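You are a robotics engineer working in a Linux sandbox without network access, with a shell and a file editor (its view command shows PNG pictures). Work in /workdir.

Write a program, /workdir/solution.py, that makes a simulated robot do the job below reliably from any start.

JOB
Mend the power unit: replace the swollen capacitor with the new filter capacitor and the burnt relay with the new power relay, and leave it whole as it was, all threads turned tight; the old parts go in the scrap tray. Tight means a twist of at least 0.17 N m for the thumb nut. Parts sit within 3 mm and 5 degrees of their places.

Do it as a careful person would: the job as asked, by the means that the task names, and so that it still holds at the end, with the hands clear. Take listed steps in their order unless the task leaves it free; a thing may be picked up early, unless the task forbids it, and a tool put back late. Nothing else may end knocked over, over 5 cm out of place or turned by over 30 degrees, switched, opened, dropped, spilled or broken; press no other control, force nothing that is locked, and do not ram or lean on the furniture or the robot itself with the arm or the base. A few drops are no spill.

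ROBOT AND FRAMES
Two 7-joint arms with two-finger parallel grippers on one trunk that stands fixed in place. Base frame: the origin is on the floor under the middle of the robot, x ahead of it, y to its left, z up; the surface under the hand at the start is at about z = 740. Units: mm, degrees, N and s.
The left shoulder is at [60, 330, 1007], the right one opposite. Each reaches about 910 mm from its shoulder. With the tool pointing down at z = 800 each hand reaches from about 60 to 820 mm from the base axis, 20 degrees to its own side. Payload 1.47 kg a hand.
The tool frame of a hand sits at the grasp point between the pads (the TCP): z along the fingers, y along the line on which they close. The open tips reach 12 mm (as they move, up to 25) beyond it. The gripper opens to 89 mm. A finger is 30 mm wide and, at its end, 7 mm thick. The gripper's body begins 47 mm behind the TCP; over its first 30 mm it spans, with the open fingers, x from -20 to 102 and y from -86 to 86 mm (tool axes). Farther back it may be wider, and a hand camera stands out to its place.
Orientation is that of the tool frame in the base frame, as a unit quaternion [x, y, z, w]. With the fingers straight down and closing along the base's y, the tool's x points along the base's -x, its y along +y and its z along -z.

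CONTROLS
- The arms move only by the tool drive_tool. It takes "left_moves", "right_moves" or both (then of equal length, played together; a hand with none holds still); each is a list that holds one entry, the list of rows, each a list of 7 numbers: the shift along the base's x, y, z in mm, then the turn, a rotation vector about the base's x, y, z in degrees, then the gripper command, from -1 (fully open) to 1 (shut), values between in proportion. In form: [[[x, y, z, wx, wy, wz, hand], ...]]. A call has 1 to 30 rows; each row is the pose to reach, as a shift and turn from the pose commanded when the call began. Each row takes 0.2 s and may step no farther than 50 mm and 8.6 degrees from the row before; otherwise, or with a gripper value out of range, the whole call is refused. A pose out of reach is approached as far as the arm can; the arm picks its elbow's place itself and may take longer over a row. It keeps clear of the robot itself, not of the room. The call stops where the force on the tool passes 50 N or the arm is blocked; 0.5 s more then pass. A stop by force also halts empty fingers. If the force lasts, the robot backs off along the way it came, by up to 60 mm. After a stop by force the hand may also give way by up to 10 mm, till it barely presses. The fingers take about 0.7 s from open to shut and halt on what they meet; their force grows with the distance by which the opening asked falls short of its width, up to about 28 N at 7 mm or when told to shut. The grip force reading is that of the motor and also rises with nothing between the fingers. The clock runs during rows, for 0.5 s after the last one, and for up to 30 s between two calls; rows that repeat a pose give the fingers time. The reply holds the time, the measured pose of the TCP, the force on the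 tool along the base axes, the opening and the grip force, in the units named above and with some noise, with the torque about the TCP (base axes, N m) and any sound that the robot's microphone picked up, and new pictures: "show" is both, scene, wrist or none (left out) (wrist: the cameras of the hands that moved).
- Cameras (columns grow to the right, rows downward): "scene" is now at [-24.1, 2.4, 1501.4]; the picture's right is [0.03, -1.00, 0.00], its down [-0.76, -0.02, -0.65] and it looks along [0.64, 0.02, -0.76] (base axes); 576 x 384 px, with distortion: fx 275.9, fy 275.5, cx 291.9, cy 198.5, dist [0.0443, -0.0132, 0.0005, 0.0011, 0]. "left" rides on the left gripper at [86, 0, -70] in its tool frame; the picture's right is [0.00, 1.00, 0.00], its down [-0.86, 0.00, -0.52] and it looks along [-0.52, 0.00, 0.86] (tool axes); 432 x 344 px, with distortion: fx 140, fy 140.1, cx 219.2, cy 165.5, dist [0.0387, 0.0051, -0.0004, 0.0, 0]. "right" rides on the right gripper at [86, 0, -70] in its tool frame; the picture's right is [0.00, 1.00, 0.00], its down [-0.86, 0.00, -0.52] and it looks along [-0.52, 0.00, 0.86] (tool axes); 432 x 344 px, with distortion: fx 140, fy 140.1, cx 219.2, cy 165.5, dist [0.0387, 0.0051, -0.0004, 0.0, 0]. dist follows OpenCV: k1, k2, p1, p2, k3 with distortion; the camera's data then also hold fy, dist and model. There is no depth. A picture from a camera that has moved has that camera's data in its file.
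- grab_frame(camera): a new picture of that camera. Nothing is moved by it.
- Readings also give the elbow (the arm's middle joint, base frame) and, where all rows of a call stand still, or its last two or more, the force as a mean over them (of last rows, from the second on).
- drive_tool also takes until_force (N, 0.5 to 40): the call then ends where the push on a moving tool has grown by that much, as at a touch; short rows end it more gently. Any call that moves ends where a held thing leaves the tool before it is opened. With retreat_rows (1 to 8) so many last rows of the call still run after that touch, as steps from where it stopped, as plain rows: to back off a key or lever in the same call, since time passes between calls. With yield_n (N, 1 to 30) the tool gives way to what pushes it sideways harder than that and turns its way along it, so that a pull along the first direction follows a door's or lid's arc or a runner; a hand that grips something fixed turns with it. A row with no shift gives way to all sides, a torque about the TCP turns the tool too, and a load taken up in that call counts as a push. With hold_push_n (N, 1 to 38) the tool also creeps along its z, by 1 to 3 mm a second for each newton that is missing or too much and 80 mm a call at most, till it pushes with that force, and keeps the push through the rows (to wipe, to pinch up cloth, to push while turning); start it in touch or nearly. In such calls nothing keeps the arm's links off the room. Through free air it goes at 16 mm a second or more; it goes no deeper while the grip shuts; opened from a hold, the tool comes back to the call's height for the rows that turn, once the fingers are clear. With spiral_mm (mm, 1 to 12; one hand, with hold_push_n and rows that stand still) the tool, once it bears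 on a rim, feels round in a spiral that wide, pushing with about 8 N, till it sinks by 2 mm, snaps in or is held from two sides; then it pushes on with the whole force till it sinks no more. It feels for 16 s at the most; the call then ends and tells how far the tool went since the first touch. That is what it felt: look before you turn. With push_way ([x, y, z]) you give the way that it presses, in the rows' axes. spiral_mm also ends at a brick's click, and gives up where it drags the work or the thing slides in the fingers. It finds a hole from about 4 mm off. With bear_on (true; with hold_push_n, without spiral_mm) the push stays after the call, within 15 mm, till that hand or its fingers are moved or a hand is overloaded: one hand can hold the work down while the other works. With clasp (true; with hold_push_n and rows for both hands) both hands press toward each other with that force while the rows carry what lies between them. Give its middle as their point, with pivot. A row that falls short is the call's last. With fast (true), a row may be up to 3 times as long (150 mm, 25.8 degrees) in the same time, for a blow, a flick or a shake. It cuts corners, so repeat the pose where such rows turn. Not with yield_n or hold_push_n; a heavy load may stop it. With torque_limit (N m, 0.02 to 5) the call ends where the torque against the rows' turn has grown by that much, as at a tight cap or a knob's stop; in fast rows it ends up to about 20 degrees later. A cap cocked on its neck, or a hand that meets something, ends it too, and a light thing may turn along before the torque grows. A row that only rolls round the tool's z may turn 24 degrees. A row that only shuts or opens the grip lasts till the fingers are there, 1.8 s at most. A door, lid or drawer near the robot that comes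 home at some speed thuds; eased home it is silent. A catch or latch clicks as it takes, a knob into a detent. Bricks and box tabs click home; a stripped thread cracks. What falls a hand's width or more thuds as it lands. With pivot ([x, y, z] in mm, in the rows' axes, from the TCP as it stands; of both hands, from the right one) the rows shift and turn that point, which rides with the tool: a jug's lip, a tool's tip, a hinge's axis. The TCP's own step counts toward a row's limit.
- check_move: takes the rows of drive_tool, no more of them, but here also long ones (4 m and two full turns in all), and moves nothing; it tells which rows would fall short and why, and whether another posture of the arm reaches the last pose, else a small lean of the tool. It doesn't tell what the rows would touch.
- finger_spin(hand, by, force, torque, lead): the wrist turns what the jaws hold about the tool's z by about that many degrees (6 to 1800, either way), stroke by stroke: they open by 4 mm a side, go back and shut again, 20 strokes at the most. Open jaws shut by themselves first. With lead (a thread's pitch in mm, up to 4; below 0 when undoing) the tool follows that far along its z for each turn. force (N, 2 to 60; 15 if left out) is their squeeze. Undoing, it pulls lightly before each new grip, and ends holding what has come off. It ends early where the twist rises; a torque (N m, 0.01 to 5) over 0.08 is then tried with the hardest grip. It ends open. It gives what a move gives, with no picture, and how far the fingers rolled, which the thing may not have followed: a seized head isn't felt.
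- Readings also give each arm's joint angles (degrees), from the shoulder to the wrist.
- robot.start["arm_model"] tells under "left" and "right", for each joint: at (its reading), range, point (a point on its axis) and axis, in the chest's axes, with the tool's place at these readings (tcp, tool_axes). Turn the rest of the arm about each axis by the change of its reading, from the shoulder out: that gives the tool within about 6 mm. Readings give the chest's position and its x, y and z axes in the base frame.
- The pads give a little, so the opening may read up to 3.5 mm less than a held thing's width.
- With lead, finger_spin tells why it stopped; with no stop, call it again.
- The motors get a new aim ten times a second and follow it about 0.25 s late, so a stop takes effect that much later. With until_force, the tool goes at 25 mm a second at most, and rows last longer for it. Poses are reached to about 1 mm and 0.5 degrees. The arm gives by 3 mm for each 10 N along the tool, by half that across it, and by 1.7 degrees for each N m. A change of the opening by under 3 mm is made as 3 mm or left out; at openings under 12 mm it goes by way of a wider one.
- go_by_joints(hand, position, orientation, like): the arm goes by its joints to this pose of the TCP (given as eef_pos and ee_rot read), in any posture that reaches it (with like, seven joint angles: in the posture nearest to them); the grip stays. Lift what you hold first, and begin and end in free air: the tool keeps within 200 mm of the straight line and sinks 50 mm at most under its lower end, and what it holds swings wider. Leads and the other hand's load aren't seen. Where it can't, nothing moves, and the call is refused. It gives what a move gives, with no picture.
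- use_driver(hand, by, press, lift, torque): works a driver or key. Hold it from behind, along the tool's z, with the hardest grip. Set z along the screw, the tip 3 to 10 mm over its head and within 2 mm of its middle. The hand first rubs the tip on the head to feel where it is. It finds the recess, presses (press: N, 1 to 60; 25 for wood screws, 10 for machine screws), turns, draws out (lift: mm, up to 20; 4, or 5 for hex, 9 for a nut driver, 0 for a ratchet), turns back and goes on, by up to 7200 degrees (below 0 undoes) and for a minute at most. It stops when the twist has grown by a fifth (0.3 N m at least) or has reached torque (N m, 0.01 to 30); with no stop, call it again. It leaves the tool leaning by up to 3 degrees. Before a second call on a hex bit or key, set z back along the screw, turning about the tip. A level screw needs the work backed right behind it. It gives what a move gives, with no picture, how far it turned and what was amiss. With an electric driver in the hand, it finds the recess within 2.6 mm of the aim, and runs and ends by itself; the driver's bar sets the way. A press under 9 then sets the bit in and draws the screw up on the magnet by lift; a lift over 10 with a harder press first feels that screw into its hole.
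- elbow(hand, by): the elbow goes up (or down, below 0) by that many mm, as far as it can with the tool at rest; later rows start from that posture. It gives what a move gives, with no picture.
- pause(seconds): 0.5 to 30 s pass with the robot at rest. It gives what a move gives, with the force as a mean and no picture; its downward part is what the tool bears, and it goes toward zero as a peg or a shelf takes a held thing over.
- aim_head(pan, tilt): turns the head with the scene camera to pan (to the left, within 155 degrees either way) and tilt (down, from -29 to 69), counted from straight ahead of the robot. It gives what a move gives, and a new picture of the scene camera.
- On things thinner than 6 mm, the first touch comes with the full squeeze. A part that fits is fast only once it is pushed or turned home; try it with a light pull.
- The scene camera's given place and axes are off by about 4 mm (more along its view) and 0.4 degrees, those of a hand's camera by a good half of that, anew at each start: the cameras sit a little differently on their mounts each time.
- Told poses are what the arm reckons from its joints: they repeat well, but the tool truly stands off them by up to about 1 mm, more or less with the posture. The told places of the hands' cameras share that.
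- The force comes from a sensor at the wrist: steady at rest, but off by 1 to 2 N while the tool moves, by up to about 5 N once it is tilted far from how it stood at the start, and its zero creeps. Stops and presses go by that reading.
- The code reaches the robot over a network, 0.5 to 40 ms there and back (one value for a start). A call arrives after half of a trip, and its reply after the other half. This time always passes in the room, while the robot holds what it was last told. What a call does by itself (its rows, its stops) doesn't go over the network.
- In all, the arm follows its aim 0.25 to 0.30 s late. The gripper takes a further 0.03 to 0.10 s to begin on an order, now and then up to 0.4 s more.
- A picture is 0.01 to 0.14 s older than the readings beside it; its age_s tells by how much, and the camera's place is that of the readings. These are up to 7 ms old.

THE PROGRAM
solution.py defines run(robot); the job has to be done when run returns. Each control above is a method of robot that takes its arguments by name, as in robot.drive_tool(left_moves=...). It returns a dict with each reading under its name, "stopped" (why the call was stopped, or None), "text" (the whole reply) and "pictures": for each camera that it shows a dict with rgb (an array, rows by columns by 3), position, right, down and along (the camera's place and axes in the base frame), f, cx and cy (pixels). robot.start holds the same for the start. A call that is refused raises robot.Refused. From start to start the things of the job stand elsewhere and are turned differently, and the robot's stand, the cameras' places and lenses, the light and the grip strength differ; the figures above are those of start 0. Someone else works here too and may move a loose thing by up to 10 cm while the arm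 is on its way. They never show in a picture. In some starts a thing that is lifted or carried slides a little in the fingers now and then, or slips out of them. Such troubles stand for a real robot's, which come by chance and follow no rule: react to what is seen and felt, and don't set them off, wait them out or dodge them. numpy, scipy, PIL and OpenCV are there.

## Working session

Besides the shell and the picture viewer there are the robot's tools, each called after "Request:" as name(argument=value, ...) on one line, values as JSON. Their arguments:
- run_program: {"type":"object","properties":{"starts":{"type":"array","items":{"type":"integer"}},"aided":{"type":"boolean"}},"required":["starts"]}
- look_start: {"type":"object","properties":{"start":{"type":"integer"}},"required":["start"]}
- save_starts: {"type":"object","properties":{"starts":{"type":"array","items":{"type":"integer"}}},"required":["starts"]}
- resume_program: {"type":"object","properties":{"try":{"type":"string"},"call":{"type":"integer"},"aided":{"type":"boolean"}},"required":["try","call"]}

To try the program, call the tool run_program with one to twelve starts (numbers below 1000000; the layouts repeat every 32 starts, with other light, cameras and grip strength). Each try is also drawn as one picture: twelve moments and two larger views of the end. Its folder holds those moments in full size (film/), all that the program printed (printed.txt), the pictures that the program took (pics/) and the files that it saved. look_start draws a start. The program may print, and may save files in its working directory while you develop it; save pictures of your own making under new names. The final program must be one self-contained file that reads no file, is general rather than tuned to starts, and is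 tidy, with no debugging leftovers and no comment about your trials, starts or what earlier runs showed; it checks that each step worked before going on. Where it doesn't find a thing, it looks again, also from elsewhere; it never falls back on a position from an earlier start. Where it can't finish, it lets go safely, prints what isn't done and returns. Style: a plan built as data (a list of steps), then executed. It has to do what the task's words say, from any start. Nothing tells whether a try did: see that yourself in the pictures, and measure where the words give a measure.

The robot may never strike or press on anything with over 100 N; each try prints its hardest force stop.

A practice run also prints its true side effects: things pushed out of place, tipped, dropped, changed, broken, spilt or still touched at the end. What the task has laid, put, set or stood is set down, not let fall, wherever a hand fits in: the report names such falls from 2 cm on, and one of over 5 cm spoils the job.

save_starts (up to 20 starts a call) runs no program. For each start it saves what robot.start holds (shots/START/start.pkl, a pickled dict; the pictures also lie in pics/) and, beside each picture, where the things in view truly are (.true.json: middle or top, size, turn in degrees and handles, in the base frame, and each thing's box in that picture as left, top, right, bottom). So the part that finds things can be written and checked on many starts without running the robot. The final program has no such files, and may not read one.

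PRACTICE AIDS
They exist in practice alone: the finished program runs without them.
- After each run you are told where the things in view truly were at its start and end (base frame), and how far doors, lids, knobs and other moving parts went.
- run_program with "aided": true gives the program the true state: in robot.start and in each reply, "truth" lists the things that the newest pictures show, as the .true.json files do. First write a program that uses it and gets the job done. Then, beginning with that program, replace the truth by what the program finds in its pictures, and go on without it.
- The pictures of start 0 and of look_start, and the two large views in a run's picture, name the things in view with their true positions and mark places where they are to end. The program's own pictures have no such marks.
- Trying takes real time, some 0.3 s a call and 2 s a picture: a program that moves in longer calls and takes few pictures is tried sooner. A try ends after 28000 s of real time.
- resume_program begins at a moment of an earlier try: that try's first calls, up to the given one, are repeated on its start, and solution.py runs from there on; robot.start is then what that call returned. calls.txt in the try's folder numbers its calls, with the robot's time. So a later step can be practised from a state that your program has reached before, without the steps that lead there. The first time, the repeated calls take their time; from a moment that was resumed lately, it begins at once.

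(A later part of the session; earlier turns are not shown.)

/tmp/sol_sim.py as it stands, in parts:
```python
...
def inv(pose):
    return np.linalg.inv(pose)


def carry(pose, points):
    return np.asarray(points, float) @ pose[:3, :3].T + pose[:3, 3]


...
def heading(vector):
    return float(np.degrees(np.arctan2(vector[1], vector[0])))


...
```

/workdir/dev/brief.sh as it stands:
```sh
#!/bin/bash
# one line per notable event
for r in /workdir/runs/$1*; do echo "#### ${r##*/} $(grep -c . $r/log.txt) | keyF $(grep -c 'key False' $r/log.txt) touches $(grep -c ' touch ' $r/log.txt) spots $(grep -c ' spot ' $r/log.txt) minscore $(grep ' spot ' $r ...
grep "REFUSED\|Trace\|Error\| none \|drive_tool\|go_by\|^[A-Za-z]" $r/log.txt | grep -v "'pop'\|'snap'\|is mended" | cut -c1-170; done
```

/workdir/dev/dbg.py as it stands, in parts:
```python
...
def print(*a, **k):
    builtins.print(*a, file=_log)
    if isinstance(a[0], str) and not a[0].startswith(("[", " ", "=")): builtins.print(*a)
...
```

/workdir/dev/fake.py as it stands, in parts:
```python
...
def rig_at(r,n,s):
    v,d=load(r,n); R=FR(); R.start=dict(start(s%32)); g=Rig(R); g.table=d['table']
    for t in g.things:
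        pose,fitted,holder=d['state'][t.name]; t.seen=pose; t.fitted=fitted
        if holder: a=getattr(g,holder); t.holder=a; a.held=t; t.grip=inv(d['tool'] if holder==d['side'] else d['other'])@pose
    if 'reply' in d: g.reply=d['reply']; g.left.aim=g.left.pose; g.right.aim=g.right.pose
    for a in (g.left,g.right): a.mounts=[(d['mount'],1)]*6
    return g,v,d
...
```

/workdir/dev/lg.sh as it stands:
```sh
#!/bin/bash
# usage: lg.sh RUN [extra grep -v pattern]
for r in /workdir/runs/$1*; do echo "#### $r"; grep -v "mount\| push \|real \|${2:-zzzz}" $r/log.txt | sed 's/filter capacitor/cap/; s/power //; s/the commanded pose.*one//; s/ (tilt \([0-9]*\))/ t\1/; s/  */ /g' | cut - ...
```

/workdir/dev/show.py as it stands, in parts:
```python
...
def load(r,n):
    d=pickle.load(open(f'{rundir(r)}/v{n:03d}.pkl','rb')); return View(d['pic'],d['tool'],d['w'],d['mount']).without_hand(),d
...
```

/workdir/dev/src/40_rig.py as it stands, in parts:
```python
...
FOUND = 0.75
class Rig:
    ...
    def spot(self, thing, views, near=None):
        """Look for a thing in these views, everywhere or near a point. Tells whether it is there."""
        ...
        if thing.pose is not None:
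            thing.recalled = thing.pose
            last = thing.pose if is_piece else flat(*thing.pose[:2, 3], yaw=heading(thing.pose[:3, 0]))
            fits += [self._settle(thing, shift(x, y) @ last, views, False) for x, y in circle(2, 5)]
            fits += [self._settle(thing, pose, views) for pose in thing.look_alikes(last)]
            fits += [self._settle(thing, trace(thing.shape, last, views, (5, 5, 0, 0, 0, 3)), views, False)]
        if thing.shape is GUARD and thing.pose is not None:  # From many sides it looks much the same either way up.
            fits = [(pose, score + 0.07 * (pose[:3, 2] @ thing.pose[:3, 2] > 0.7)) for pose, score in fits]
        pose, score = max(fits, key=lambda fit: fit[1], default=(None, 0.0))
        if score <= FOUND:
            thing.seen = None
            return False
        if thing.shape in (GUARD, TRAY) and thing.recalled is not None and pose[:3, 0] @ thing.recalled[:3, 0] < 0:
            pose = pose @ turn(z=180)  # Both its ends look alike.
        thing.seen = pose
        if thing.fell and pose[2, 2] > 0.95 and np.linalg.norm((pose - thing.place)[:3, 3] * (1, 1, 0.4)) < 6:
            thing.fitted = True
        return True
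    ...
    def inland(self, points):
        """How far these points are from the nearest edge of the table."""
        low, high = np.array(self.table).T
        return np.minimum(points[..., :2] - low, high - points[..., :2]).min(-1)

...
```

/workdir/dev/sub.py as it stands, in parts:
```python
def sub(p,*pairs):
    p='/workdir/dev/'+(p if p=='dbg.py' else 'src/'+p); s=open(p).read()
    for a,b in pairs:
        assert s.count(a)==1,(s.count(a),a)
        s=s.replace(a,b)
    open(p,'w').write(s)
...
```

Request:
run_program(starts=[335,347,345,330,341,333,338,349,325,323,342,331])

```text
start 335: the program ran to its end; ended at 891 s after 389 calls; force stops 0; side effects: none; picture: runs/055_start335/film.png
truly, at the start (base frame, mm): vented guard middle [665.0, 32.0, 795.0], turned -90.0 degrees; filter capacitor middle [537.0, 242.0, 755.0], turned 115.0 degrees; power relay middle [746.0, 214.0, 755.0], turned -50.0 degrees; thumb nut middle [665.0, 32.0, 829.0], turned -90.0 degrees; burnt relay middle [634.0, 32.0, 788.0], turned -90.0 degrees; psu scrap top [675.0, -131.0, 744.0], turned -32.0 degrees; power unit middle [665.0, 80.0, 785.0], turned -90.0 degrees; spares holder middle [752.0, 269.0, 747.0], turned -84.0 degrees; scrap tray middle [675.0, -131.0, 751.0], turned -32.0 degrees
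truly, at the end (base frame, mm): vented guard middle [663.0, 31.0, 795.0], turned -91.0 degrees; filter capacitor middle [694.0, 30.0, 791.0], turned -91.0 degrees; power relay middle [632.0, 31.0, 788.0], turned -91.0 degrees; thumb nut middle [663.0, 31.0, 829.0], turned -146.0 degrees; swollen capacitor middle [701.0, -146.0, 759.0], turned -122.0 degrees; burnt relay middle [663.0, -124.0, 761.0], turned -122.0 degrees; psu scrap top [676.0, -131.0, 744.0], turned -32.0 degrees; microfibre cloth middle [623.0, -512.0, 853.0], its own corners [[530.0, -415.0, 853.0], [524.0, -600.0, 853.0], [710.0, -607.0, 853.0], [716.0, -422.0, 853.0]], 100% lying open; power unit middle [663.0, 79.0, 785.0], turned -91.0 degrees; scrap tray middle [676.0, -131.0, 751.0], turned -32.0 degrees; spares holder middle [752.0, 269.0, 747.0], turned -84.0 degrees
plug in the filter capacitor: the left hand missed the filter capacitor
The power unit is mended.

start 347: the program ran to its end; ended at 735 s after 341 calls; force stops 0; side effects: none; picture: runs/055_start347/film.png
truly, at the start (base frame, mm): vented guard middle [615.0, 32.0, 795.0], turned -90.0 degrees; filter capacitor middle [731.0, 74.0, 755.0], turned -150.0 degrees; power relay middle [600.0, 275.0, 758.0], turned -56.0 degrees; thumb nut middle [615.0, 32.0, 829.0], turned -90.0 degrees; swollen capacitor middle [646.0, 32.0, 791.0], turned -90.0 degrees; burnt relay middle [584.0, 32.0, 788.0], turned -90.0 degrees; psu scrap top [538.0, -91.0, 744.0], turned 2.0 degrees; spares holder middle [585.0, 304.0, 747.0], turned -86.0 degrees; scrap tray middle [538.0, -91.0, 751.0], turned 2.0 degrees; power unit middle [615.0, 80.0, 785.0], turned -90.0 degrees; microfibre cloth middle [573.0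, -512.0, 853.0], its own corners [[480.0, -415.0, 853.0], [474.0, -600.0, 853.0], [660.0, -607.0, 853.0], [666.0, -422.0, 853.0]], 100% lying open; leaflet middle [895.0, 151.0, 873.0], turned -96.0 degrees
truly, at the end (base frame, mm): vented guard middle [460.0, 245.0, 768.0], turned -180.0 degrees; filter capacitor middle [848.0, 129.0, 755.0], turned 177.0 degrees; power relay middle [600.0, 275.0, 758.0], turned -56.0 degrees; thumb nut middle [475.0, 94.0, 746.0], turned -92.0 degrees; swollen capacitor middle [564.0, -88.0, 759.0], turned -82.0 degrees; burnt relay middle [583.0, 32.0, 788.0], turned -90.0 degrees; psu scrap top [538.0, -91.0, 744.0], turned 2.0 degrees; microfibre cloth middle [573.0, -512.0, 853.0], its own corners [[480.0, -415.0, 853.0], [474.0, -600.0, 853.0], [660.0, -607.0, 853.0], [666.0, -422.0, 853.0]], 100% lying open; spares holder middle [585.0, 304.0, 747.0], turned -86.0 degrees; scrap tray middle [538.0, -91.0, 751.0], turned 2.0 degrees; power unit middle [614.0, 79.0, 785.0], turned -90.0 degrees
plug in the filter capacitor: the left hand missed the filter capacitor
plug in the filter capacitor: the left hand met something on its way to the filter capacitor
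plug in the filter capacitor: the left hand met something on its way to the filter capacitor
plug in the filter capacitor: neither hand can get at the filter capacitor
plug in the filter capacitor: neither hand can get at the filter capacitor
plug in the filter capacitor: neither hand can get at the filter capacitor
plug in the filter capacitor: neither hand can get at the filter capacitor
plug in the filter capacitor: neither hand can get at the filter capacitor
plug in the filter capacitor: neither hand can get at the filter capacitor
plug in the filter capacitor: neither hand can get at the filter capacitor
Can't plug in the filter capacitor: 10 attempts went wrong.
Not done: plug in the filter capacitor; pull the burnt relay; put the burnt relay in the scrap tray; plug in the power relay; put the guard back; screw the thumb nut tight; take the hands clear

start 345: the program ran to its end; ended at 892 s after 373 calls; force stops 0; side effects: none; picture: runs/055_start345/film.png
truly, at the start (base frame, mm): vented guard middle [665.0, 32.0, 795.0], turned -90.0 degrees; filter capacitor middle [546.0, 287.0, 755.0], turned -155.0 degrees; power relay middle [818.0, 235.0, 753.0], turned 27.0 degrees; thumb nut middle [665.0, 32.0, 829.0], turned -90.0 degrees; psu scrap top [643.0, -137.0, 744.0], turned -36.0 degrees; spares holder middle [655.0, 275.0, 747.0], turned -90.0 degrees; scrap tray middle [643.0, -137.0, 751.0], turned -36.0 degrees
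truly, at the end (base frame, mm): vented guard middle [663.0, 31.0, 795.0], turned -91.0 degrees; power relay middle [632.0, 31.0, 788.0], turned -91.0 degrees; thumb nut middle [663.0, 31.0, 829.0], turned -101.0 degrees; swollen capacitor middle [620.0, -121.0, 759.0], turned -125.0 degrees; burnt relay middle [664.0, -153.0, 763.0], turned -126.0 degrees; psu scrap top [644.0, -137.0, 744.0], turned -36.0 degrees; microfibre cloth middle [623.0, -512.0, 853.0], its own corners [[530.0, -415.0, 853.0], [524.0, -600.0, 853.0], [710.0, -607.0, 853.0], [716.0, -422.0, 853.0]], 100% lying open; spares holder middle [655.0, 275.0, 747.0], turned -90.0 degrees; scrap tray middle [644.0, -137.0, 751.0], turned -36.0 degrees; power unit middle [663.0, 79.0, 785.0], turned -91.0 degrees
The power unit is mended.

start 330: the program ran to its end; ended at 903 s after 398 calls; force stops 0; side effects: none; picture: runs/055_start330/film.png
truly, at the start (base frame, mm): vented guard middle [665.0, 32.0, 795.0], turned -90.0 degrees; filter capacitor middle [655.0, 205.0, 755.0], turned -13.0 degrees; power relay middle [535.0, 147.0, 753.0], turned 126.0 degrees; thumb nut middle [665.0, 32.0, 829.0], turned -90.0 degrees; burnt relay middle [634.0, 32.0, 788.0], turned -90.0 degrees; psu scrap top [743.0, -148.0, 744.0], turned -13.0 degrees; power unit middle [665.0, 80.0, 785.0], turned -90.0 degrees; spares holder middle [671.0, 315.0, 747.0], turned -107.0 degrees; scrap tray middle [743.0, -148.0, 751.0], turned -13.0 degrees
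truly, at the end (base frame, mm): vented guard middle [661.0, 30.0, 795.0], turned -91.0 degrees; power relay middle [631.0, 31.0, 788.0], turned -91.0 degrees; thumb nut middle [662.0, 30.0, 829.0], turned -134.0 degrees; swollen capacitor middle [770.0, -153.0, 759.0], turned -103.0 degrees; burnt relay middle [722.0, -133.0, 763.0], turned -103.0 degrees; psu scrap top [744.0, -148.0, 744.0], turned -13.0 degrees; microfibre cloth middle [623.0, -512.0, 853.0], its own corners [[530.0, -415.0, 853.0], [524.0, -600.0, 853.0], [710.0, -607.0, 853.0], [716.0, -422.0, 853.0]], 100% lying open; spares holder middle [671.0, 315.0, 747.0], turned -107.0 degrees; power unit middle [663.0, 78.0, 785.0], turned -91.0 degrees
truly, parts that move: socket clamp turns from 0 (shut) to 105 (open) degrees: -0 at the start, -0 to -0 on the way, -0 at the end
The power unit is mended.

start 341: the program ran to its end; ended at 877 s after 407 calls; force stops 0; side effects: none; picture: runs/055_start341/film.png
truly, at the start (base frame, mm): vented guard middle [615.0, 132.0, 795.0], turned -90.0 degrees; filter capacitor middle [722.0, 151.0, 755.0], turned 62.0 degrees; power relay middle [695.0, 351.0, 753.0], turned 91.0 degrees; thumb nut middle [615.0, 132.0, 829.0], turned -90.0 degrees; psu scrap top [637.0, -10.0, 744.0], turned 23.0 degrees; scrap tray middle [637.0, -10.0, 751.0], turned 23.0 degrees; spares holder middle [533.0, 391.0, 747.0], turned -56.0 degrees; power unit middle [615.0, 180.0, 785.0], turned -90.0 degrees; microfibre cloth middle [573.0, -412.0, 853.0], its own corners [[480.0, -315.0, 853.0], [474.0, -500.0, 853.0], [660.0, -507.0, 853.0], [666.0, -322.0, 853.0]], 100% lying open
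truly, at the end (base frame, mm): vented guard middle [614.0, 131.0, 795.0], turned -91.0 degrees; power relay middle [583.0, 131.0, 788.0], turned -91.0 degrees; thumb nut middle [614.0, 131.0, 829.0], turned 55.0 degrees; swollen capacitor middle [654.0, -13.0, 759.0], turned -54.0 degrees; burnt relay middle [614.0, -59.0, 757.0], turned 127.0 degrees; psu scrap top [636.0, -30.0, 744.0], turned 36.0 degrees; spares holder middle [533.0, 391.0, 747.0], turned -56.0 degrees; microfibre cloth middle [573.0, -412.0, 853.0], its own corners [[480.0, -315.0, 853.0], [474.0, -500.0, 853.0], [660.0, -507.0, 853.0], [666.0, -322.0, 853.0]], 100% lying open; power unit middle [614.0, 179.0, 785.0], turned -91.0 degrees; scrap tray middle [636.0, -30.0, 751.0], turned 36.0 degrees
truly, parts that move: socket clamp turns from 0 (shut) to 105 (open) degrees: -0 at the start, -0 to -0 on the way, -0 at the end
take the thumb nut off: the thumb nut slipped out of the left hand
The power unit is mended.

start 333: the program ran to its end; ended at 846 s after 363 calls; force stops 0; side effects: none; picture: runs/055_start333/film.png
truly, at the start (base frame, mm): vented guard middle [615.0, 82.0, 795.0], turned -90.0 degrees; filter capacitor middle [725.0, 274.0, 755.0], turned -4.0 degrees; power relay middle [446.0, 118.0, 753.0], turned -123.0 degrees; thumb nut middle [615.0, 82.0, 829.0], turned -90.0 degrees; burnt relay middle [584.0, 82.0, 788.0], turned -90.0 degrees; psu scrap top [551.0, -41.0, 744.0], turned -9.0 degrees; scrap tray middle [551.0, -41.0, 751.0], turned -9.0 degrees; spares holder middle [492.0, 314.0, 747.0], turned -115.0 degrees; power unit middle [615.0, 130.0, 785.0], turned -90.0 degrees; microfibre cloth middle [573.0, -462.0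, 853.0], its own corners [[480.0, -365.0, 853.0], [474.0, -550.0, 853.0], [660.0, -557.0, 853.0], [666.0, -372.0, 853.0]], 100% lying open
truly, at the end (base frame, mm): vented guard middle [613.0, 81.0, 795.0], turned -91.0 degrees; power relay middle [582.0, 81.0, 788.0], turned -91.0 degrees; thumb nut middle [613.0, 81.0, 829.0], turned 31.0 degrees; swollen capacitor middle [577.0, -46.0, 759.0], turned -99.0 degrees; burnt relay middle [523.0, -22.0, 763.0], turned -48.0 degrees; psu scrap top [551.0, -41.0, 744.0], turned -9.0 degrees; spares holder middle [492.0, 314.0, 747.0], turned -115.0 degrees; microfibre cloth middle [573.0, -462.0, 853.0], its own corners [[480.0, -365.0, 853.0], [474.0, -550.0, 853.0], [660.0, -557.0, 853.0], [666.0, -372.0, 853.0]], 100% lying open; scrap tray middle [551.0, -41.0, 751.0], turned -9.0 degrees; power unit middle [613.0, 129.0, 785.0], turned -91.0 degrees
plug in the filter capacitor: the left hand missed the filter capacitor
The power unit is mended.

start 338: the program ran to its end; ended at 892 s after 377 calls; force stops 0; side effects: none; picture: runs/055_start338/film.png
truly, at the start (base frame, mm): vented guard middle [615.0, 32.0, 795.0], turned -90.0 degrees; filter capacitor middle [609.0, 268.0, 755.0], turned -92.0 degrees; power relay middle [755.0, 255.0, 753.0], turned 59.0 degrees; thumb nut middle [615.0, 32.0, 829.0], turned -90.0 degrees; burnt relay middle [584.0, 32.0, 788.0], turned -90.0 degrees; psu scrap top [614.0, -141.0, 744.0], turned 21.0 degrees; spares holder middle [533.0, 238.0, 747.0], turned -85.0 degrees; power unit middle [615.0, 80.0, 785.0], turned -90.0 degrees; scrap tray middle [614.0, -141.0, 751.0], turned 21.0 degrees
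truly, at the end (base frame, mm): vented guard middle [613.0, 31.0, 795.0], turned -91.0 degrees; filter capacitor middle [644.0, 30.0, 791.0], turned -91.0 degrees; power relay middle [582.0, 32.0, 788.0], turned -91.0 degrees; thumb nut middle [613.0, 31.0, 829.0], turned -117.0 degrees; swollen capacitor middle [637.0, -131.0, 759.0], turned -70.0 degrees; burnt relay middle [583.0, -153.0, 763.0], turned -69.0 degrees; psu scrap top [615.0, -140.0, 744.0], turned 21.0 degrees; spares holder middle [533.0, 238.0, 747.0], turned -85.0 degrees; microfibre cloth middle [573.0, -512.0, 853.0], its own corners [[480.0, -414.0, 853.0], [474.0, -600.0, 853.0], [660.0, -607.0, 853.0], [666.0, -421.0, 853.0]], 100% lying open; scrap tray middle [615.0, -140.0, 751.0], turned 21.0 degrees; power unit middle [614.0, 79.0, 785.0], turned -91.0 degrees
The power unit is mended.

start 349: the program ran to its end; ended at 900 s after 399 calls; force stops 0; side effects: none; picture: runs/055_start349/film.png
truly, at the start (base frame, mm): vented guard middle [615.0, 32.0, 795.0], turned -90.0 degrees; filter capacitor middle [479.0, 208.0, 755.0], turned 107.0 degrees; power relay middle [678.0, 385.0, 753.0], turned 63.0 degrees; thumb nut middle [615.0, 32.0, 829.0], turned -90.0 degrees; burnt relay middle [584.0, 32.0, 788.0], turned -90.0 degrees; psu scrap top [608.0, -111.0, 744.0], turned -11.0 degrees; scrap tray middle [608.0, -111.0, 751.0], turned -11.0 degrees; spares holder middle [528.0, 297.0, 747.0], turned -97.0 degrees; power unit middle [615.0, 80.0, 785.0], turned -90.0 degrees; microfibre cloth middle [573.0, -512.0, 853.0], its own corners [[480.0, -415.0, 853.0], [474.0, -600.0, 853.0], [660.0, -607.0, 853.0], [666.0, -422.0, 853.0]], 100%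 lying open
truly, at the end (base frame, mm): vented guard middle [613.0, 30.0, 795.0], turned -91.0 degrees; power relay middle [581.0, 31.0, 788.0], turned -91.0 degrees; thumb nut middle [612.0, 30.0, 829.0], turned -122.0 degrees; swollen capacitor middle [636.0, -118.0, 759.0], turned -101.0 degrees; burnt relay middle [584.0, -104.0, 757.0], turned -104.0 degrees; psu scrap top [608.0, -111.0, 744.0], turned -11.0 degrees; spares holder middle [528.0, 297.0, 747.0], turned -97.0 degrees; microfibre cloth middle [573.0, -512.0, 853.0], its own corners [[480.0, -415.0, 853.0], [474.0, -600.0, 853.0], [660.0, -607.0, 853.0], [666.0, -422.0, 853.0]], 100% lying open; power unit middle [613.0, 78.0, 785.0], turned -91.0 degrees; scrap tray middle [608.0, -111.0, 751.0], turned -11.0 degrees
plug in the power relay: the power relay has swung round between the fingers
plug in the power relay: the power relay has swung round between the fingers
The power unit is mended.

start 325: the program ran to its end; ended at 862 s after 372 calls; force stops 0; side effects: none; picture: runs/055_start325/film.png
truly, at the start (base frame, mm): vented guard middle [665.0, 32.0, 795.0], turned -90.0 degrees; filter capacitor middle [538.0, 214.0, 755.0], turned 153.0 degrees; power relay middle [783.0, 188.0, 753.0], turned -166.0 degrees; thumb nut middle [665.0, 32.0, 829.0], turned -90.0 degrees; psu scrap top [614.0, -153.0, 744.0], turned -26.0 degrees; scrap tray middle [614.0, -153.0, 751.0], turned -26.0 degrees; spares holder middle [608.0, 317.0, 747.0], turned -84.0 degrees; power unit middle [665.0, 80.0, 785.0], turned -90.0 degrees; microfibre cloth middle [623.0, -512.0, 853.0], its own corners [[530.0, -415.0, 853.0], [524.0, -600.0, 853.0], [710.0, -607.0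, 853.0], [716.0, -422.0, 853.0]], 100% lying open
truly, at the end (base frame, mm): vented guard middle [663.0, 30.0, 795.0], turned -91.0 degrees; power relay middle [632.0, 31.0, 788.0], turned -91.0 degrees; thumb nut middle [663.0, 31.0, 829.0], turned -102.0 degrees; swollen capacitor middle [639.0, -165.0, 759.0], turned -116.0 degrees; burnt relay middle [584.0, -156.0, 763.0], turned -116.0 degrees; psu scrap top [615.0, -153.0, 744.0], turned -26.0 degrees; spares holder middle [608.0, 317.0, 747.0], turned -84.0 degrees; microfibre cloth middle [623.0, -512.0, 853.0], its own corners [[530.0, -415.0, 853.0], [524.0, -600.0, 853.0], [710.0, -607.0, 853.0], [716.0, -422.0, 853.0]], 100% lying open; scrap tray middle [615.0, -153.0, 751.0], turned -26.0 degrees; power unit middle [664.0, 79.0, 785.0], turned -91.0 degrees
The power unit is mended.

start 323: the program ran to its end; ended at 846 s after 345 calls; force stops 0; side effects: none; picture: runs/055_start323/film.png
truly, at the start (base frame, mm): vented guard middle [665.0, 32.0, 795.0], turned -90.0 degrees; filter capacitor middle [662.0, 349.0, 755.0], turned -135.0 degrees; power relay middle [782.0, 218.0, 753.0], turned -53.0 degrees; thumb nut middle [665.0, 32.0, 829.0], turned -90.0 degrees; burnt relay middle [634.0, 32.0, 788.0], turned -90.0 degrees; psu scrap top [616.0, -162.0, 744.0], turned -27.0 degrees; scrap tray middle [616.0, -162.0, 751.0], turned -27.0 degrees; spares holder middle [553.0, 280.0, 747.0], turned -83.0 degrees; power unit middle [665.0, 80.0, 785.0], turned -90.0 degrees
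truly, at the end (base frame, mm): vented guard middle [663.0, 31.0, 795.0], turned -91.0 degrees; power relay middle [632.0, 32.0, 788.0], turned -91.0 degrees; thumb nut middle [663.0, 31.0, 829.0], turned -122.0 degrees; swollen capacitor middle [643.0, -174.0, 759.0], turned -117.0 degrees; burnt relay middle [587.0, -155.0, 763.0], turned -117.0 degrees; psu scrap top [616.0, -162.0, 744.0], turned -27.0 degrees; spares holder middle [553.0, 280.0, 747.0], turned -83.0 degrees; microfibre cloth middle [623.0, -512.0, 853.0], its own corners [[530.0, -415.0, 853.0], [524.0, -600.0, 853.0], [710.0, -607.0, 853.0], [716.0, -422.0, 853.0]], 100% lying open; scrap tray middle [616.0, -162.0, 751.0], turned -27.0 degrees; power unit middle [664.0, 79.0, 785.0], turned -91.0 degrees
The power unit is mended.

start 342: the program ran to its end; ended at 834 s after 367 calls; force stops 0; side effects: none; picture: runs/055_start342/film.png
truly, at the start (base frame, mm): vented guard middle [665.0, 82.0, 795.0], turned -90.0 degrees; filter capacitor middle [755.0, 330.0, 755.0], turned 81.0 degrees; power relay middle [480.0, 213.0, 753.0], turned 73.0 degrees; thumb nut middle [665.0, 82.0, 829.0], turned -90.0 degrees; burnt relay middle [634.0, 82.0, 788.0], turned -90.0 degrees; psu scrap top [722.0, -66.0, 744.0], turned -6.0 degrees; scrap tray middle [722.0, -66.0, 751.0], turned -6.0 degrees; power unit middle [665.0, 130.0, 785.0], turned -90.0 degrees; microfibre cloth middle [623.0, -462.0, 853.0], its own corners [[530.0, -365.0, 853.0], [524.0, -550.0, 853.0], [710.0, -557.0, 853.0], [716.0, -372.0, 853.0]], 100% lying open; spares holder middle [649.0, 368.0, 747.0], turned -88.0 degrees
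truly, at the end (base frame, mm): vented guard middle [663.0, 81.0, 795.0], turned -91.0 degrees; power relay middle [632.0, 81.0, 788.0], turned -91.0 degrees; thumb nut middle [663.0, 81.0, 829.0], turned -133.0 degrees; swollen capacitor middle [747.0, -67.0, 759.0], turned -95.0 degrees; burnt relay middle [693.0, -81.0, 763.0], turned -96.0 degrees; psu scrap top [723.0, -66.0, 744.0], turned -6.0 degrees; microfibre cloth middle [623.0, -462.0, 853.0], its own corners [[530.0, -365.0, 853.0], [524.0, -550.0, 853.0], [710.0, -557.0, 853.0], [716.0, -372.0, 853.0]], 100% lying open; spares holder middle [649.0, 368.0, 747.0], turned -88.0 degrees; power unit middle [664.0, 129.0, 785.0], turned -91.0 degrees
truly, parts that move: socket clamp turns from 0 (shut) to 105 (open) degrees: -0 at the start, -0 to -0 on the way, -0 at the end
The power unit is mended.

start 331: the program ran to its end; ended at 827 s after 364 calls; force stops 0; side effects: none; picture: runs/055_start331/film.png
truly, at the start (base frame, mm): vented guard middle [665.0, 32.0, 795.0], turned -90.0 degrees; filter capacitor middle [484.0, 244.0, 755.0], turned 177.0 degrees; power relay middle [721.0, 230.0, 753.0], turned 51.0 degrees; thumb nut middle [665.0, 32.0, 829.0], turned -90.0 degrees; burnt relay middle [634.0, 32.0, 788.0], turned -90.0 degrees; psu scrap top [684.0, -99.0, 744.0], turned -12.0 degrees; spares holder middle [579.0, 257.0, 747.0], turned -84.0 degrees; power unit middle [665.0, 80.0, 785.0], turned -90.0 degrees
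truly, at the end (base frame, mm): vented guard middle [663.0, 32.0, 795.0], turned -91.0 degrees; filter capacitor middle [694.0, 31.0, 791.0], turned -91.0 degrees; power relay middle [633.0, 32.0, 788.0], turned -91.0 degrees; thumb nut middle [663.0, 31.0, 829.0], turned -123.0 degrees; swollen capacitor middle [714.0, -106.0, 759.0], turned -104.0 degrees; burnt relay middle [661.0, -124.0, 757.0], turned -61.0 degrees; psu scrap top [684.0, -99.0, 744.0], turned -12.0 degrees; spares holder middle [578.0, 257.0, 747.0], turned -84.0 degrees; microfibre cloth middle [623.0, -512.0, 853.0], its own corners [[530.0, -415.0, 853.0], [524.0, -600.0, 853.0], [710.0, -607.0, 853.0], [716.0, -422.0, 853.0]], 100% lying open; power unit middle [664.0, 79.0, 785.0], turned -91.0 degrees; scrap tray middle [684.0, -99.0, 751.0], turned -12.0 degrees
The power unit is mended.
```

```bash
cd /workdir; dev/brief.sh 055 | cut -c1-200; grep -h "tight test" runs/055_*/log.txt | cut -c1-40 | sort | uniq -c
```

```text
#### 055_start323 159 | keyF 1 touches 6 spots 25 minscore 0.81 1.09  | left:use left:use left:use left:use 
#### 055_start325 171 | keyF 1 touches 6 spots 30 minscore 0.98 1.15  | left:use left:move left:use left:use left:use 
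#### 055_start330 169 | keyF 1 touches 6 spots 27 minscore 0.85 0.99  | left:move left:use left:use left:use left:use 
#### 055_start331 164 | keyF 4 touches 6 spots 27 minscore 0.81 1.05  | left:use left:use left:use left:use 
#### 055_start333 168 | keyF 2 touches 6 spots 28 minscore  0.85  | left:use left:use left:use left:use 
[10 13s] v2 spot filter capacitor none [] 0.1s
plug in the filter capacitor: the left hand missed the filter capacitor
#### 055_start335 179 | keyF 7 touches 6 spots 27 minscore 0.88 0.93  | left:use left:use left:use left:use 
plug in the filter capacitor: the left hand missed the filter capacitor
#### 055_start338 169 | keyF 1 touches 6 spots 27 minscore 0.9 0.92  | left:move left:use left:use left:use left:use 
#### 055_start341 182 | keyF 1 touches 6 spots 34 minscore  0.89  | left:move left:use left:use left:use left:use left:use 
[10 13s] v2 spot filter capacitor none [] 0.0s
[30 216s] go_by_joints {'heard': 'thud'} stopped (left hand): the held thing left the tool; the commanded pose is now the measured one z 907.3 w 0.0
take the thumb nut off: the thumb nut slipped out of the left hand
#### 055_start342 161 | keyF 3 touches 6 spots 26 minscore 0.88 0.95  | left:use left:use left:use left:use 
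#### 055_start345 169 | keyF 1 touches 6 spots 28 minscore 0.92 1.13  | left:use left:move left:use left:use left:use 
#### 055_start347 128 | keyF 0 touches 0 spots 36 minscore 0.7 0.93  | 
[7 5s] v2 spot filter capacitor none [0.7, 0.68, 0.67] 1.7s
plug in the filter capacitor: the left hand missed the filter capacitor
plug in the filter capacitor: the left hand met something on its way to the filter capacitor
plug in the filter capacitor: the left hand met something on its way to the filter capacitor
plug in the filter capacitor: neither hand can get at the filter capacitor
plug in the filter capacitor: neither hand can get at the filter capacitor
plug in the filter capacitor: neither hand can get at the filter capacitor
plug in the filter capacitor: neither hand can get at the filter capacitor
plug in the filter capacitor: neither hand can get at the filter capacitor
plug in the filter capacitor: neither hand can get at the filter capacitor
plug in the filter capacitor: neither hand can get at the filter capacitor
Can't plug in the filter capacitor: 10 attempts went wrong.
Not done: plug in the filter capacitor; pull the burnt relay; put the burnt relay in the scrap tray; plug in the power relay; put the guard back; screw the thumb nut tigh
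#### 055_start349 174 | keyF 1 touches 6 spots 31 minscore 1.0 1.01  | left:use left:use left:use left:use 
plug in the power relay: the power relay has swung round between the fingers
plug in the power relay: the power relay has swung round between the fingers
      1    tight test stopped in row 10 (left ha
      3    tight test stopped in row 2 (left han
      7    tight test stopped in row 3 (left han
```

```bash
cd /workdir; dev/lg.sh 055_start347 | sed -n '/plug in the cap \[/,$p' | cut -c1-150 | head -48; dev/lg.sh 055_start347 | grep poster
```

```text
== plug in the cap [91 301s]
[101 318s] v9 spot cap at [729.6 73.7 754.5] yaw -150.3 tilt 90 [1.31, 1.31, 1.31] 1.1s
 traced at [729.6 73.8 754.5] yaw -150.4 tilt 90
[105 323s] v10 spot cap at [779.5 128.1 753.3] yaw -99.9 tilt 90 [1.26, 1.25, 1.2] 1.3s
 traced at [779.6 128.2 753.2] yaw -99.9 tilt 90
[109 330s] v11 spot cap at [779. 127.4 754.4] yaw -99.9 tilt 90 [1.64, 1.6, 1.59] 1.3s
 traced at [779.3 128. 753.6] yaw -99.7 tilt 89
 feel pick_up short 13.8
[113 337s] shut left 0.0 grip 21.3 [1.7 0.1 1.3]
plug in the cap: the left hand missed the filter capacitor
[121 346s] v12 spot cap at [783.6 128.3 754.5] yaw -96.3 tilt 90 [1.74, 1.71, 1.69] 1.0s
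 traced at [782.7 128.1 754.4] yaw -96.0 tilt 90
[125 352s] v13 spot cap at [784.5 128.5 754. ] yaw -96.9 tilt 90 [1.59, 1.58, 1.58] 1.2s
 traced at [784.5 128.3 753.4] yaw -96.4 tilt 89
[128 356s] v14 spot cap at [784.5 128.3 754.2] yaw -96.1 tilt 90 [1.68, 1.64, 1.63] 0.9s
 traced at [784.6 128.5 753.2] yaw -95.8 tilt 89
 feel pick_up short 21.3
plug in the cap: the left hand met something on its way to the filter capacitor
[136 368s] v15 spot cap at [783.7 128.3 755. ] yaw -94.7 tilt 90 [1.7, 1.7, 1.69] 1.0s
 traced at [784.4 128.4 753.7] yaw -95.1 tilt 89
[140 375s] v16 spot cap at [785.1 128.5 753.6] yaw -95.8 tilt 89 [1.69, 1.67, 1.55] 1.1s
 traced at [785.1 128.5 753.2] yaw -95.6 tilt 88
[143 378s] v17 spot cap at [785. 128.7 753.2] yaw -96.8 tilt 88 [1.57, 1.56, 1.53] 1.0s
 traced at [785.1 128.8 753. ] yaw -96.5 tilt 88
 feel pick_up short 21.7
plug in the cap: the left hand met something on its way to the filter capacitor
[151 391s] v18 spot cap at [785.2 136.2 754.9] yaw 83.7 tilt 90 [1.74, 1.71, 1.63] 1.0s
 traced at [785.3 136.2 754.4] yaw 83.7 tilt 90
[157 401s] v19 spot cap at [786. 137.5 754.4] yaw 83.8 tilt 90 [1.05, 1.04, 0.92] 0.9s
 traced at [786.1 136.3 753.5] yaw 83.9 tilt 90
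[160 404s] v20 spot cap at [785.3 129.5 753.5] yaw -96.7 tilt 90 [1.29, 0.94, 0.88] 1.1s
 traced at [785.3 128.8 753.3] yaw -96.5 tilt 90
[164 410s] v21 spot cap at [785.8 128.8 753. ] yaw -96.3 tilt 90 [1.65, 1.6, 1.53] 1.0s
 traced at [785.6 128.6 752.8] yaw -96.0 tilt 89
[167 414s] v22 spot cap at [785.1 128.1 754.2] yaw -96.8 tilt 90 [1.61, 1.61, 1.55] 1.0s
 traced at [785.5 128.5 752.9] yaw -96.2 tilt 88
[170 417s] v23 spot cap at [785.3 128. 754.1] yaw -95.8 tilt 90 [1.66, 1.66, 1.59] 1.0s
 traced at [785.5 128.6 752.5] yaw -95.9 tilt 90
 pick left None
[180 434s] v24 spot cap at [780.9 128.9 755.2] yaw -94.7 tilt 90 [1.45, 1.34, 1.34] 1.1s
 traced at [785.4 128.6 753.1] yaw -95.7 tilt 90
 pick right None
[183 442s] shut left 0.0 grip 21.1 [ 0.1 -0.1 -0.4]
 feel drag_clear short 10.8
[196 464s] v25 spot cap at [815.6 130.3 754.9] yaw -95.4 tilt 90 [1.46, 1.4, 1.34] 1.2s
 traced at [815.6 130.3 755. ] yaw -95.4 tilt 90
 pick left None
[210 487s] v26 spot cap at [815.4 128.4 754.8] yaw -93.3 tilt 90 [1.49, 1.46, 1.46] 1.2s
[7 5s] v2 spot poster at [ 698.9 -320.5 750.8] yaw -180.0 tilt 0 [1.41, 1.4, 1.12] 0.8s
```

```bash
cd /workdir; python3 dev/show.py 055_start347 1 2 11 14 
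```

```text
(no output)
```

View /workdir/v/m.png

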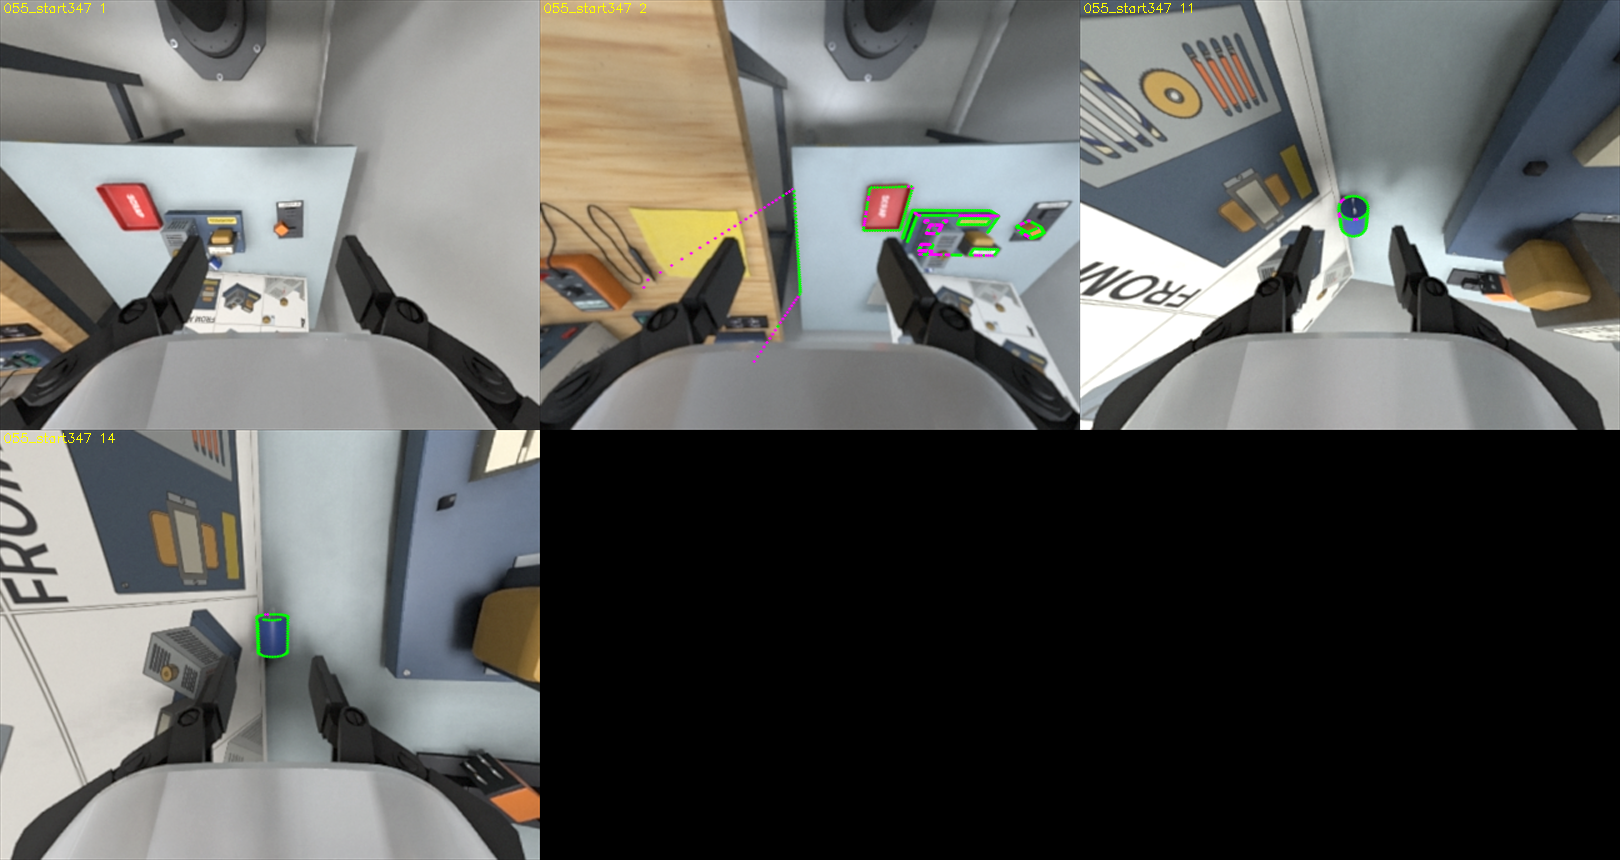

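```bash
cd /workdir; dev/lg.sh 055_start347 | head -16 | cut -c1-150; grep -h "spot poster" runs/05[145]*/log.txt | cut -c1-120
```

```text
#### /workdir/runs/055_start347
== find the unit, the tray and the new parts [0 0s]
[7 5s] v2 spot unit at [616. 78.5 783.9] yaw -90.5 tilt 0 [0.93, 0.64, 0.51] 0.4s
[7 5s] v2 spot scrap tray at [536.8 -93.1 751.7] yaw 1.4 tilt 0 [1.52, 1.51, 0.69] 0.2s
[7 5s] v2 spot poster at [ 698.9 -320.5 750.8] yaw -180.0 tilt 0 [1.41, 1.4, 1.12] 0.8s
[7 5s] v2 spot cap none [0.7, 0.68, 0.67] 1.7s
[7 5s] v2 spot relay at [602.2 283.3 753.9] yaw 45.7 tilt 90 [1.44, 1.44, 1.44] 2.3s
[13 21s] v3 spot cap at [729.1 74. 754.7] yaw -149.3 tilt 90 [1.08, 1.08, 0.8] 1.0s
== take the thumb nut off [13 21s]
[16 24s] v4 spot unit at [614.6 79.7 784.7] yaw -90.0 tilt 0 [1.34, 1.33, 1.32] 0.6s
[21 30s] shut left 22.4 grip 26.2 [1.6 1.7 0.1]
[22 94s] finger_spin {'fingers rolled': -1030.0, 'strokes': 6} None z 854.0 w 34.4
[23 166s] finger_spin {'fingers rolled': -920.0, 'strokes': 6} None z 857.6 w 34.4
[24 195s] finger_spin {'fingers rolled': -350.0, 'strokes': 3} it has come off its thread and is still held z 863.4 w 22.4
 carried in 2 calls: least x over edge 85, top 35
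 feel set_down short 18.2
[15 23s] v3 spot poster at [809.1 -52.1 751.3] yaw -95.2 tilt 0 [1.45, 1.03, 1.01] 0.4s
[8 12s] v2 spot poster at [833.   -8.1 751.5] yaw -87.4 tilt 0 [1.09, 1.06, 0.68] 0.8s
[10 14s] v2 spot poster at [817.7 185.2 750.8] yaw -79.3 tilt 0 [1.38, 1.33, 0.83] 0.8s
[10 13s] v2 spot poster at [792.3  41.1 751.5] yaw -83.4 tilt 0 [1.08, 0.73, 0.64] 0.8s
[7 6s] v2 spot poster at [753.9 250.7 750.8] yaw -105.6 tilt 0 [1.21, 0.97, 0.92] 0.9s
[10 13s] v2 spot poster at [808.8 246.  751.5] yaw -102.5 tilt 0 [1.28, 0.99, 0.93] 0.9s
[9 12s] v2 spot poster at [856.2  56.9 751.4] yaw -102.4 tilt 0 [1.08, 0.94, 0.78] 0.7s
[10 14s] v2 spot poster at [833.7 -36.5 751.5] yaw -84.1 tilt 0 [1.27, 0.86, 0.77] 0.8s
[10 13s] v2 spot poster at [776.   -3.9 751.6] yaw -88.4 tilt 0 [1.51, 0.91, 0.82] 0.7s
[9 13s] v2 spot poster at [801.4 164.  751.4] yaw -96.0 tilt 0 [1.54, 1.32, 1.12] 0.7s
[8 12s] v2 spot poster at [803.    3.6 751.6] yaw -96.9 tilt 0 [1.27, 0.88, 0.76] 0.8s
[9 12s] v2 spot poster at [865.2 121.4 751. ] yaw -101.5 tilt 0 [1.19, 1.02, 0.77] 0.7s
[7 6s] v2 spot poster at [846.4 131.8 751.4] yaw -97.2 tilt 0 [1.4, 0.86, 0.8] 0.7s
[10 13s] v2 spot poster at [789.2 213.5 751.7] yaw -83.3 tilt 0 [1.3, 1.29, 1.06] 0.7s
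[9 13s] v2 spot poster at [827.9   0.9 751.5] yaw -88.6 tilt 0 [1.5, 1.16, 0.78] 0.7s
[9 13s] v2 spot poster at [862.8 105.7 751.1] yaw -90.0 tilt 0 [1.28, 1.04, 0.87] 0.9s
[9 14s] v2 spot poster at [838.9 138.  751.5] yaw -87.9 tilt 0 [1.39, 0.99, 0.87] 0.7s
[9 13s] v2 spot poster at [814.4 190.5 751.5] yaw -101.2 tilt 0 [1.42, 1.18, 0.98] 0.8s
[6 5s] v2 spot poster at [835.2 -62.8 751.2] yaw -79.4 tilt 0 [1.47, 0.85, 0.79] 0.8s
[10 13s] v2 spot poster at [802.1  62.8 751.3] yaw -85.7 tilt 0 [1.37, 0.81, 0.77] 0.8s
[9 13s] v2 spot poster at [816.4 -52.2 751.1] yaw -95.3 tilt 0 [1.31, 0.9, 0.85] 0.8s
[7 5s] v2 spot poster at [748.9 -56.  751.3] yaw -89.5 tilt 0 [1.36, 1.24, 0.9] 0.8s
[10 13s] v2 spot poster at [797.8 274.5 751.3] yaw -86.9 tilt 0 [1.52, 1.21, 1.17] 0.9s
[10 13s] v2 spot poster at [828.9 194.7 751.6] yaw -84.6 tilt 0 [1.45, 1.41, 1.05] 1.0s
[8 12s] v2 spot poster at [831.7 -34.4 751.3] yaw -84.0 tilt 0 [1.31, 0.91, 0.71] 0.9s
[7 5s] v2 spot poster at [ 698.9 -320.5  750.8] yaw -180.0 tilt 0 [1.41, 1.4, 1.12] 0.8s
[9 12s] v2 spot poster at [813.5 -25.1 751. ] yaw -78.4 tilt 0 [1.33, 0.75, 0.73] 0.9s
```

```bash
cd /workdir/dev; cat > /tmp/e.py <<'E'
from sub import *
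sub('40_rig.py',('''        pose, score = max(fits, key=lambda fit: fit[1], default=(None, 0.0))
        if score <= FOUND:''','''        fits = [fit for fit in fits if self.inland(carry(fit[0], thing.bounds[0].pose[:3, 3])) > -15]
        pose, score = max(fits, key=lambda fit: fit[1], default=(None, 0.0))
        if score <= FOUND:'''))
E
PYTHONPATH=. python3 /tmp/e.py; ./build.sh; cat > pb.py <<'E'
from fake import *
import multiprocessing as mp, os
def one(r):
    s=int(r.split('start')[1]); g,v,d=rig_at(r,2,s); views=[load(r,1)[0],v]
    for t in g.things:
        if not t.fitted: t.seen=None
    g.spot(g.unit,views); g.spot(g.tray,views)
    if g.unit.pose is None: return r,None
    sc=[]; st=g._settle
    def s2(*a,**k): x=st(*a,**k); sc.append(x); return x
    g._settle=s2; g.spot(g.poster,views); p=g.poster.pose
    if p is None: return r,'none'
    mine=[x[1] for x in sc if np.allclose(x[0],p)][0]
    oth=[(round(x[1],2),round(heading(x[0][:3,0])),round(g.inland(carry(x[0],g.poster.bounds[0].pose[:3,3])))) for x in sorted(sc,key=lambda x:-x[1]) if abs(carry(inv(p),x[0][:3,3])[0])>15 or abs(heading((inv(p)@x[0])[:3,0]))>6]
    return s%32,s,np.round(p[:2,3]),round(heading(p[:3,0])),round(mine,2),round(g.inland(g.poster.middle)),oth[:1]
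if __name__=='__main__':
    R=[os.path.basename(os.path.dirname(f)) for f in sorted(glob.glob('/workdir/runs/0[345]*/step00.pkl')) if os.path.exists(os.path.dirname(f)+'/v002.pkl')]
    O=mp.Pool(2).map(one,R); print([o for o in O if len(o)==2]); O=sorted((o for o in O if len(o)>2),key=lambda o:o[:2]); print(len(O), 'least inland',min(o[5] for o in O))
    for k in range(32):
        X=[o for o in O if o[0]==k]
        if X and (np.ptp([[*o[2],o[3]] for o in X],axis=0)>(10,40,4)).any() or any(o[6] and o[6][0][0]>o[4]-0.15 for o in X):
            for o in X: print(*o)
E
python3 pb.py
```

```text
[('051_start239', None)]
53 least inland 135
4 4 [843.  39.] 11 1.43 162 [(np.float64(0.92), 4, 176)]
4 228 [854.  39.] 11 1.29 151 [(np.float64(0.67), -49, 89)]
16 112 [825.   0.] 3 1.37 179 [(np.float64(0.9), -13, 137)]
16 240 [833.  -8.] 3 1.09 171 [(np.float64(1.06), -3, 181)]
16 336 [828.   1.] 1 1.5 176 [(np.float64(0.78), 29, 105)]
27 123 [806. 167.] -5 1.35 199 [(np.float64(1.34), -90, -94)]
27 251 [801. 164.] -6 1.54 203 [(np.float64(1.32), -90, -94)]
27 347 [803. 163.] -6 1.4 201 [(np.float64(1.41), -90, -92)]
```

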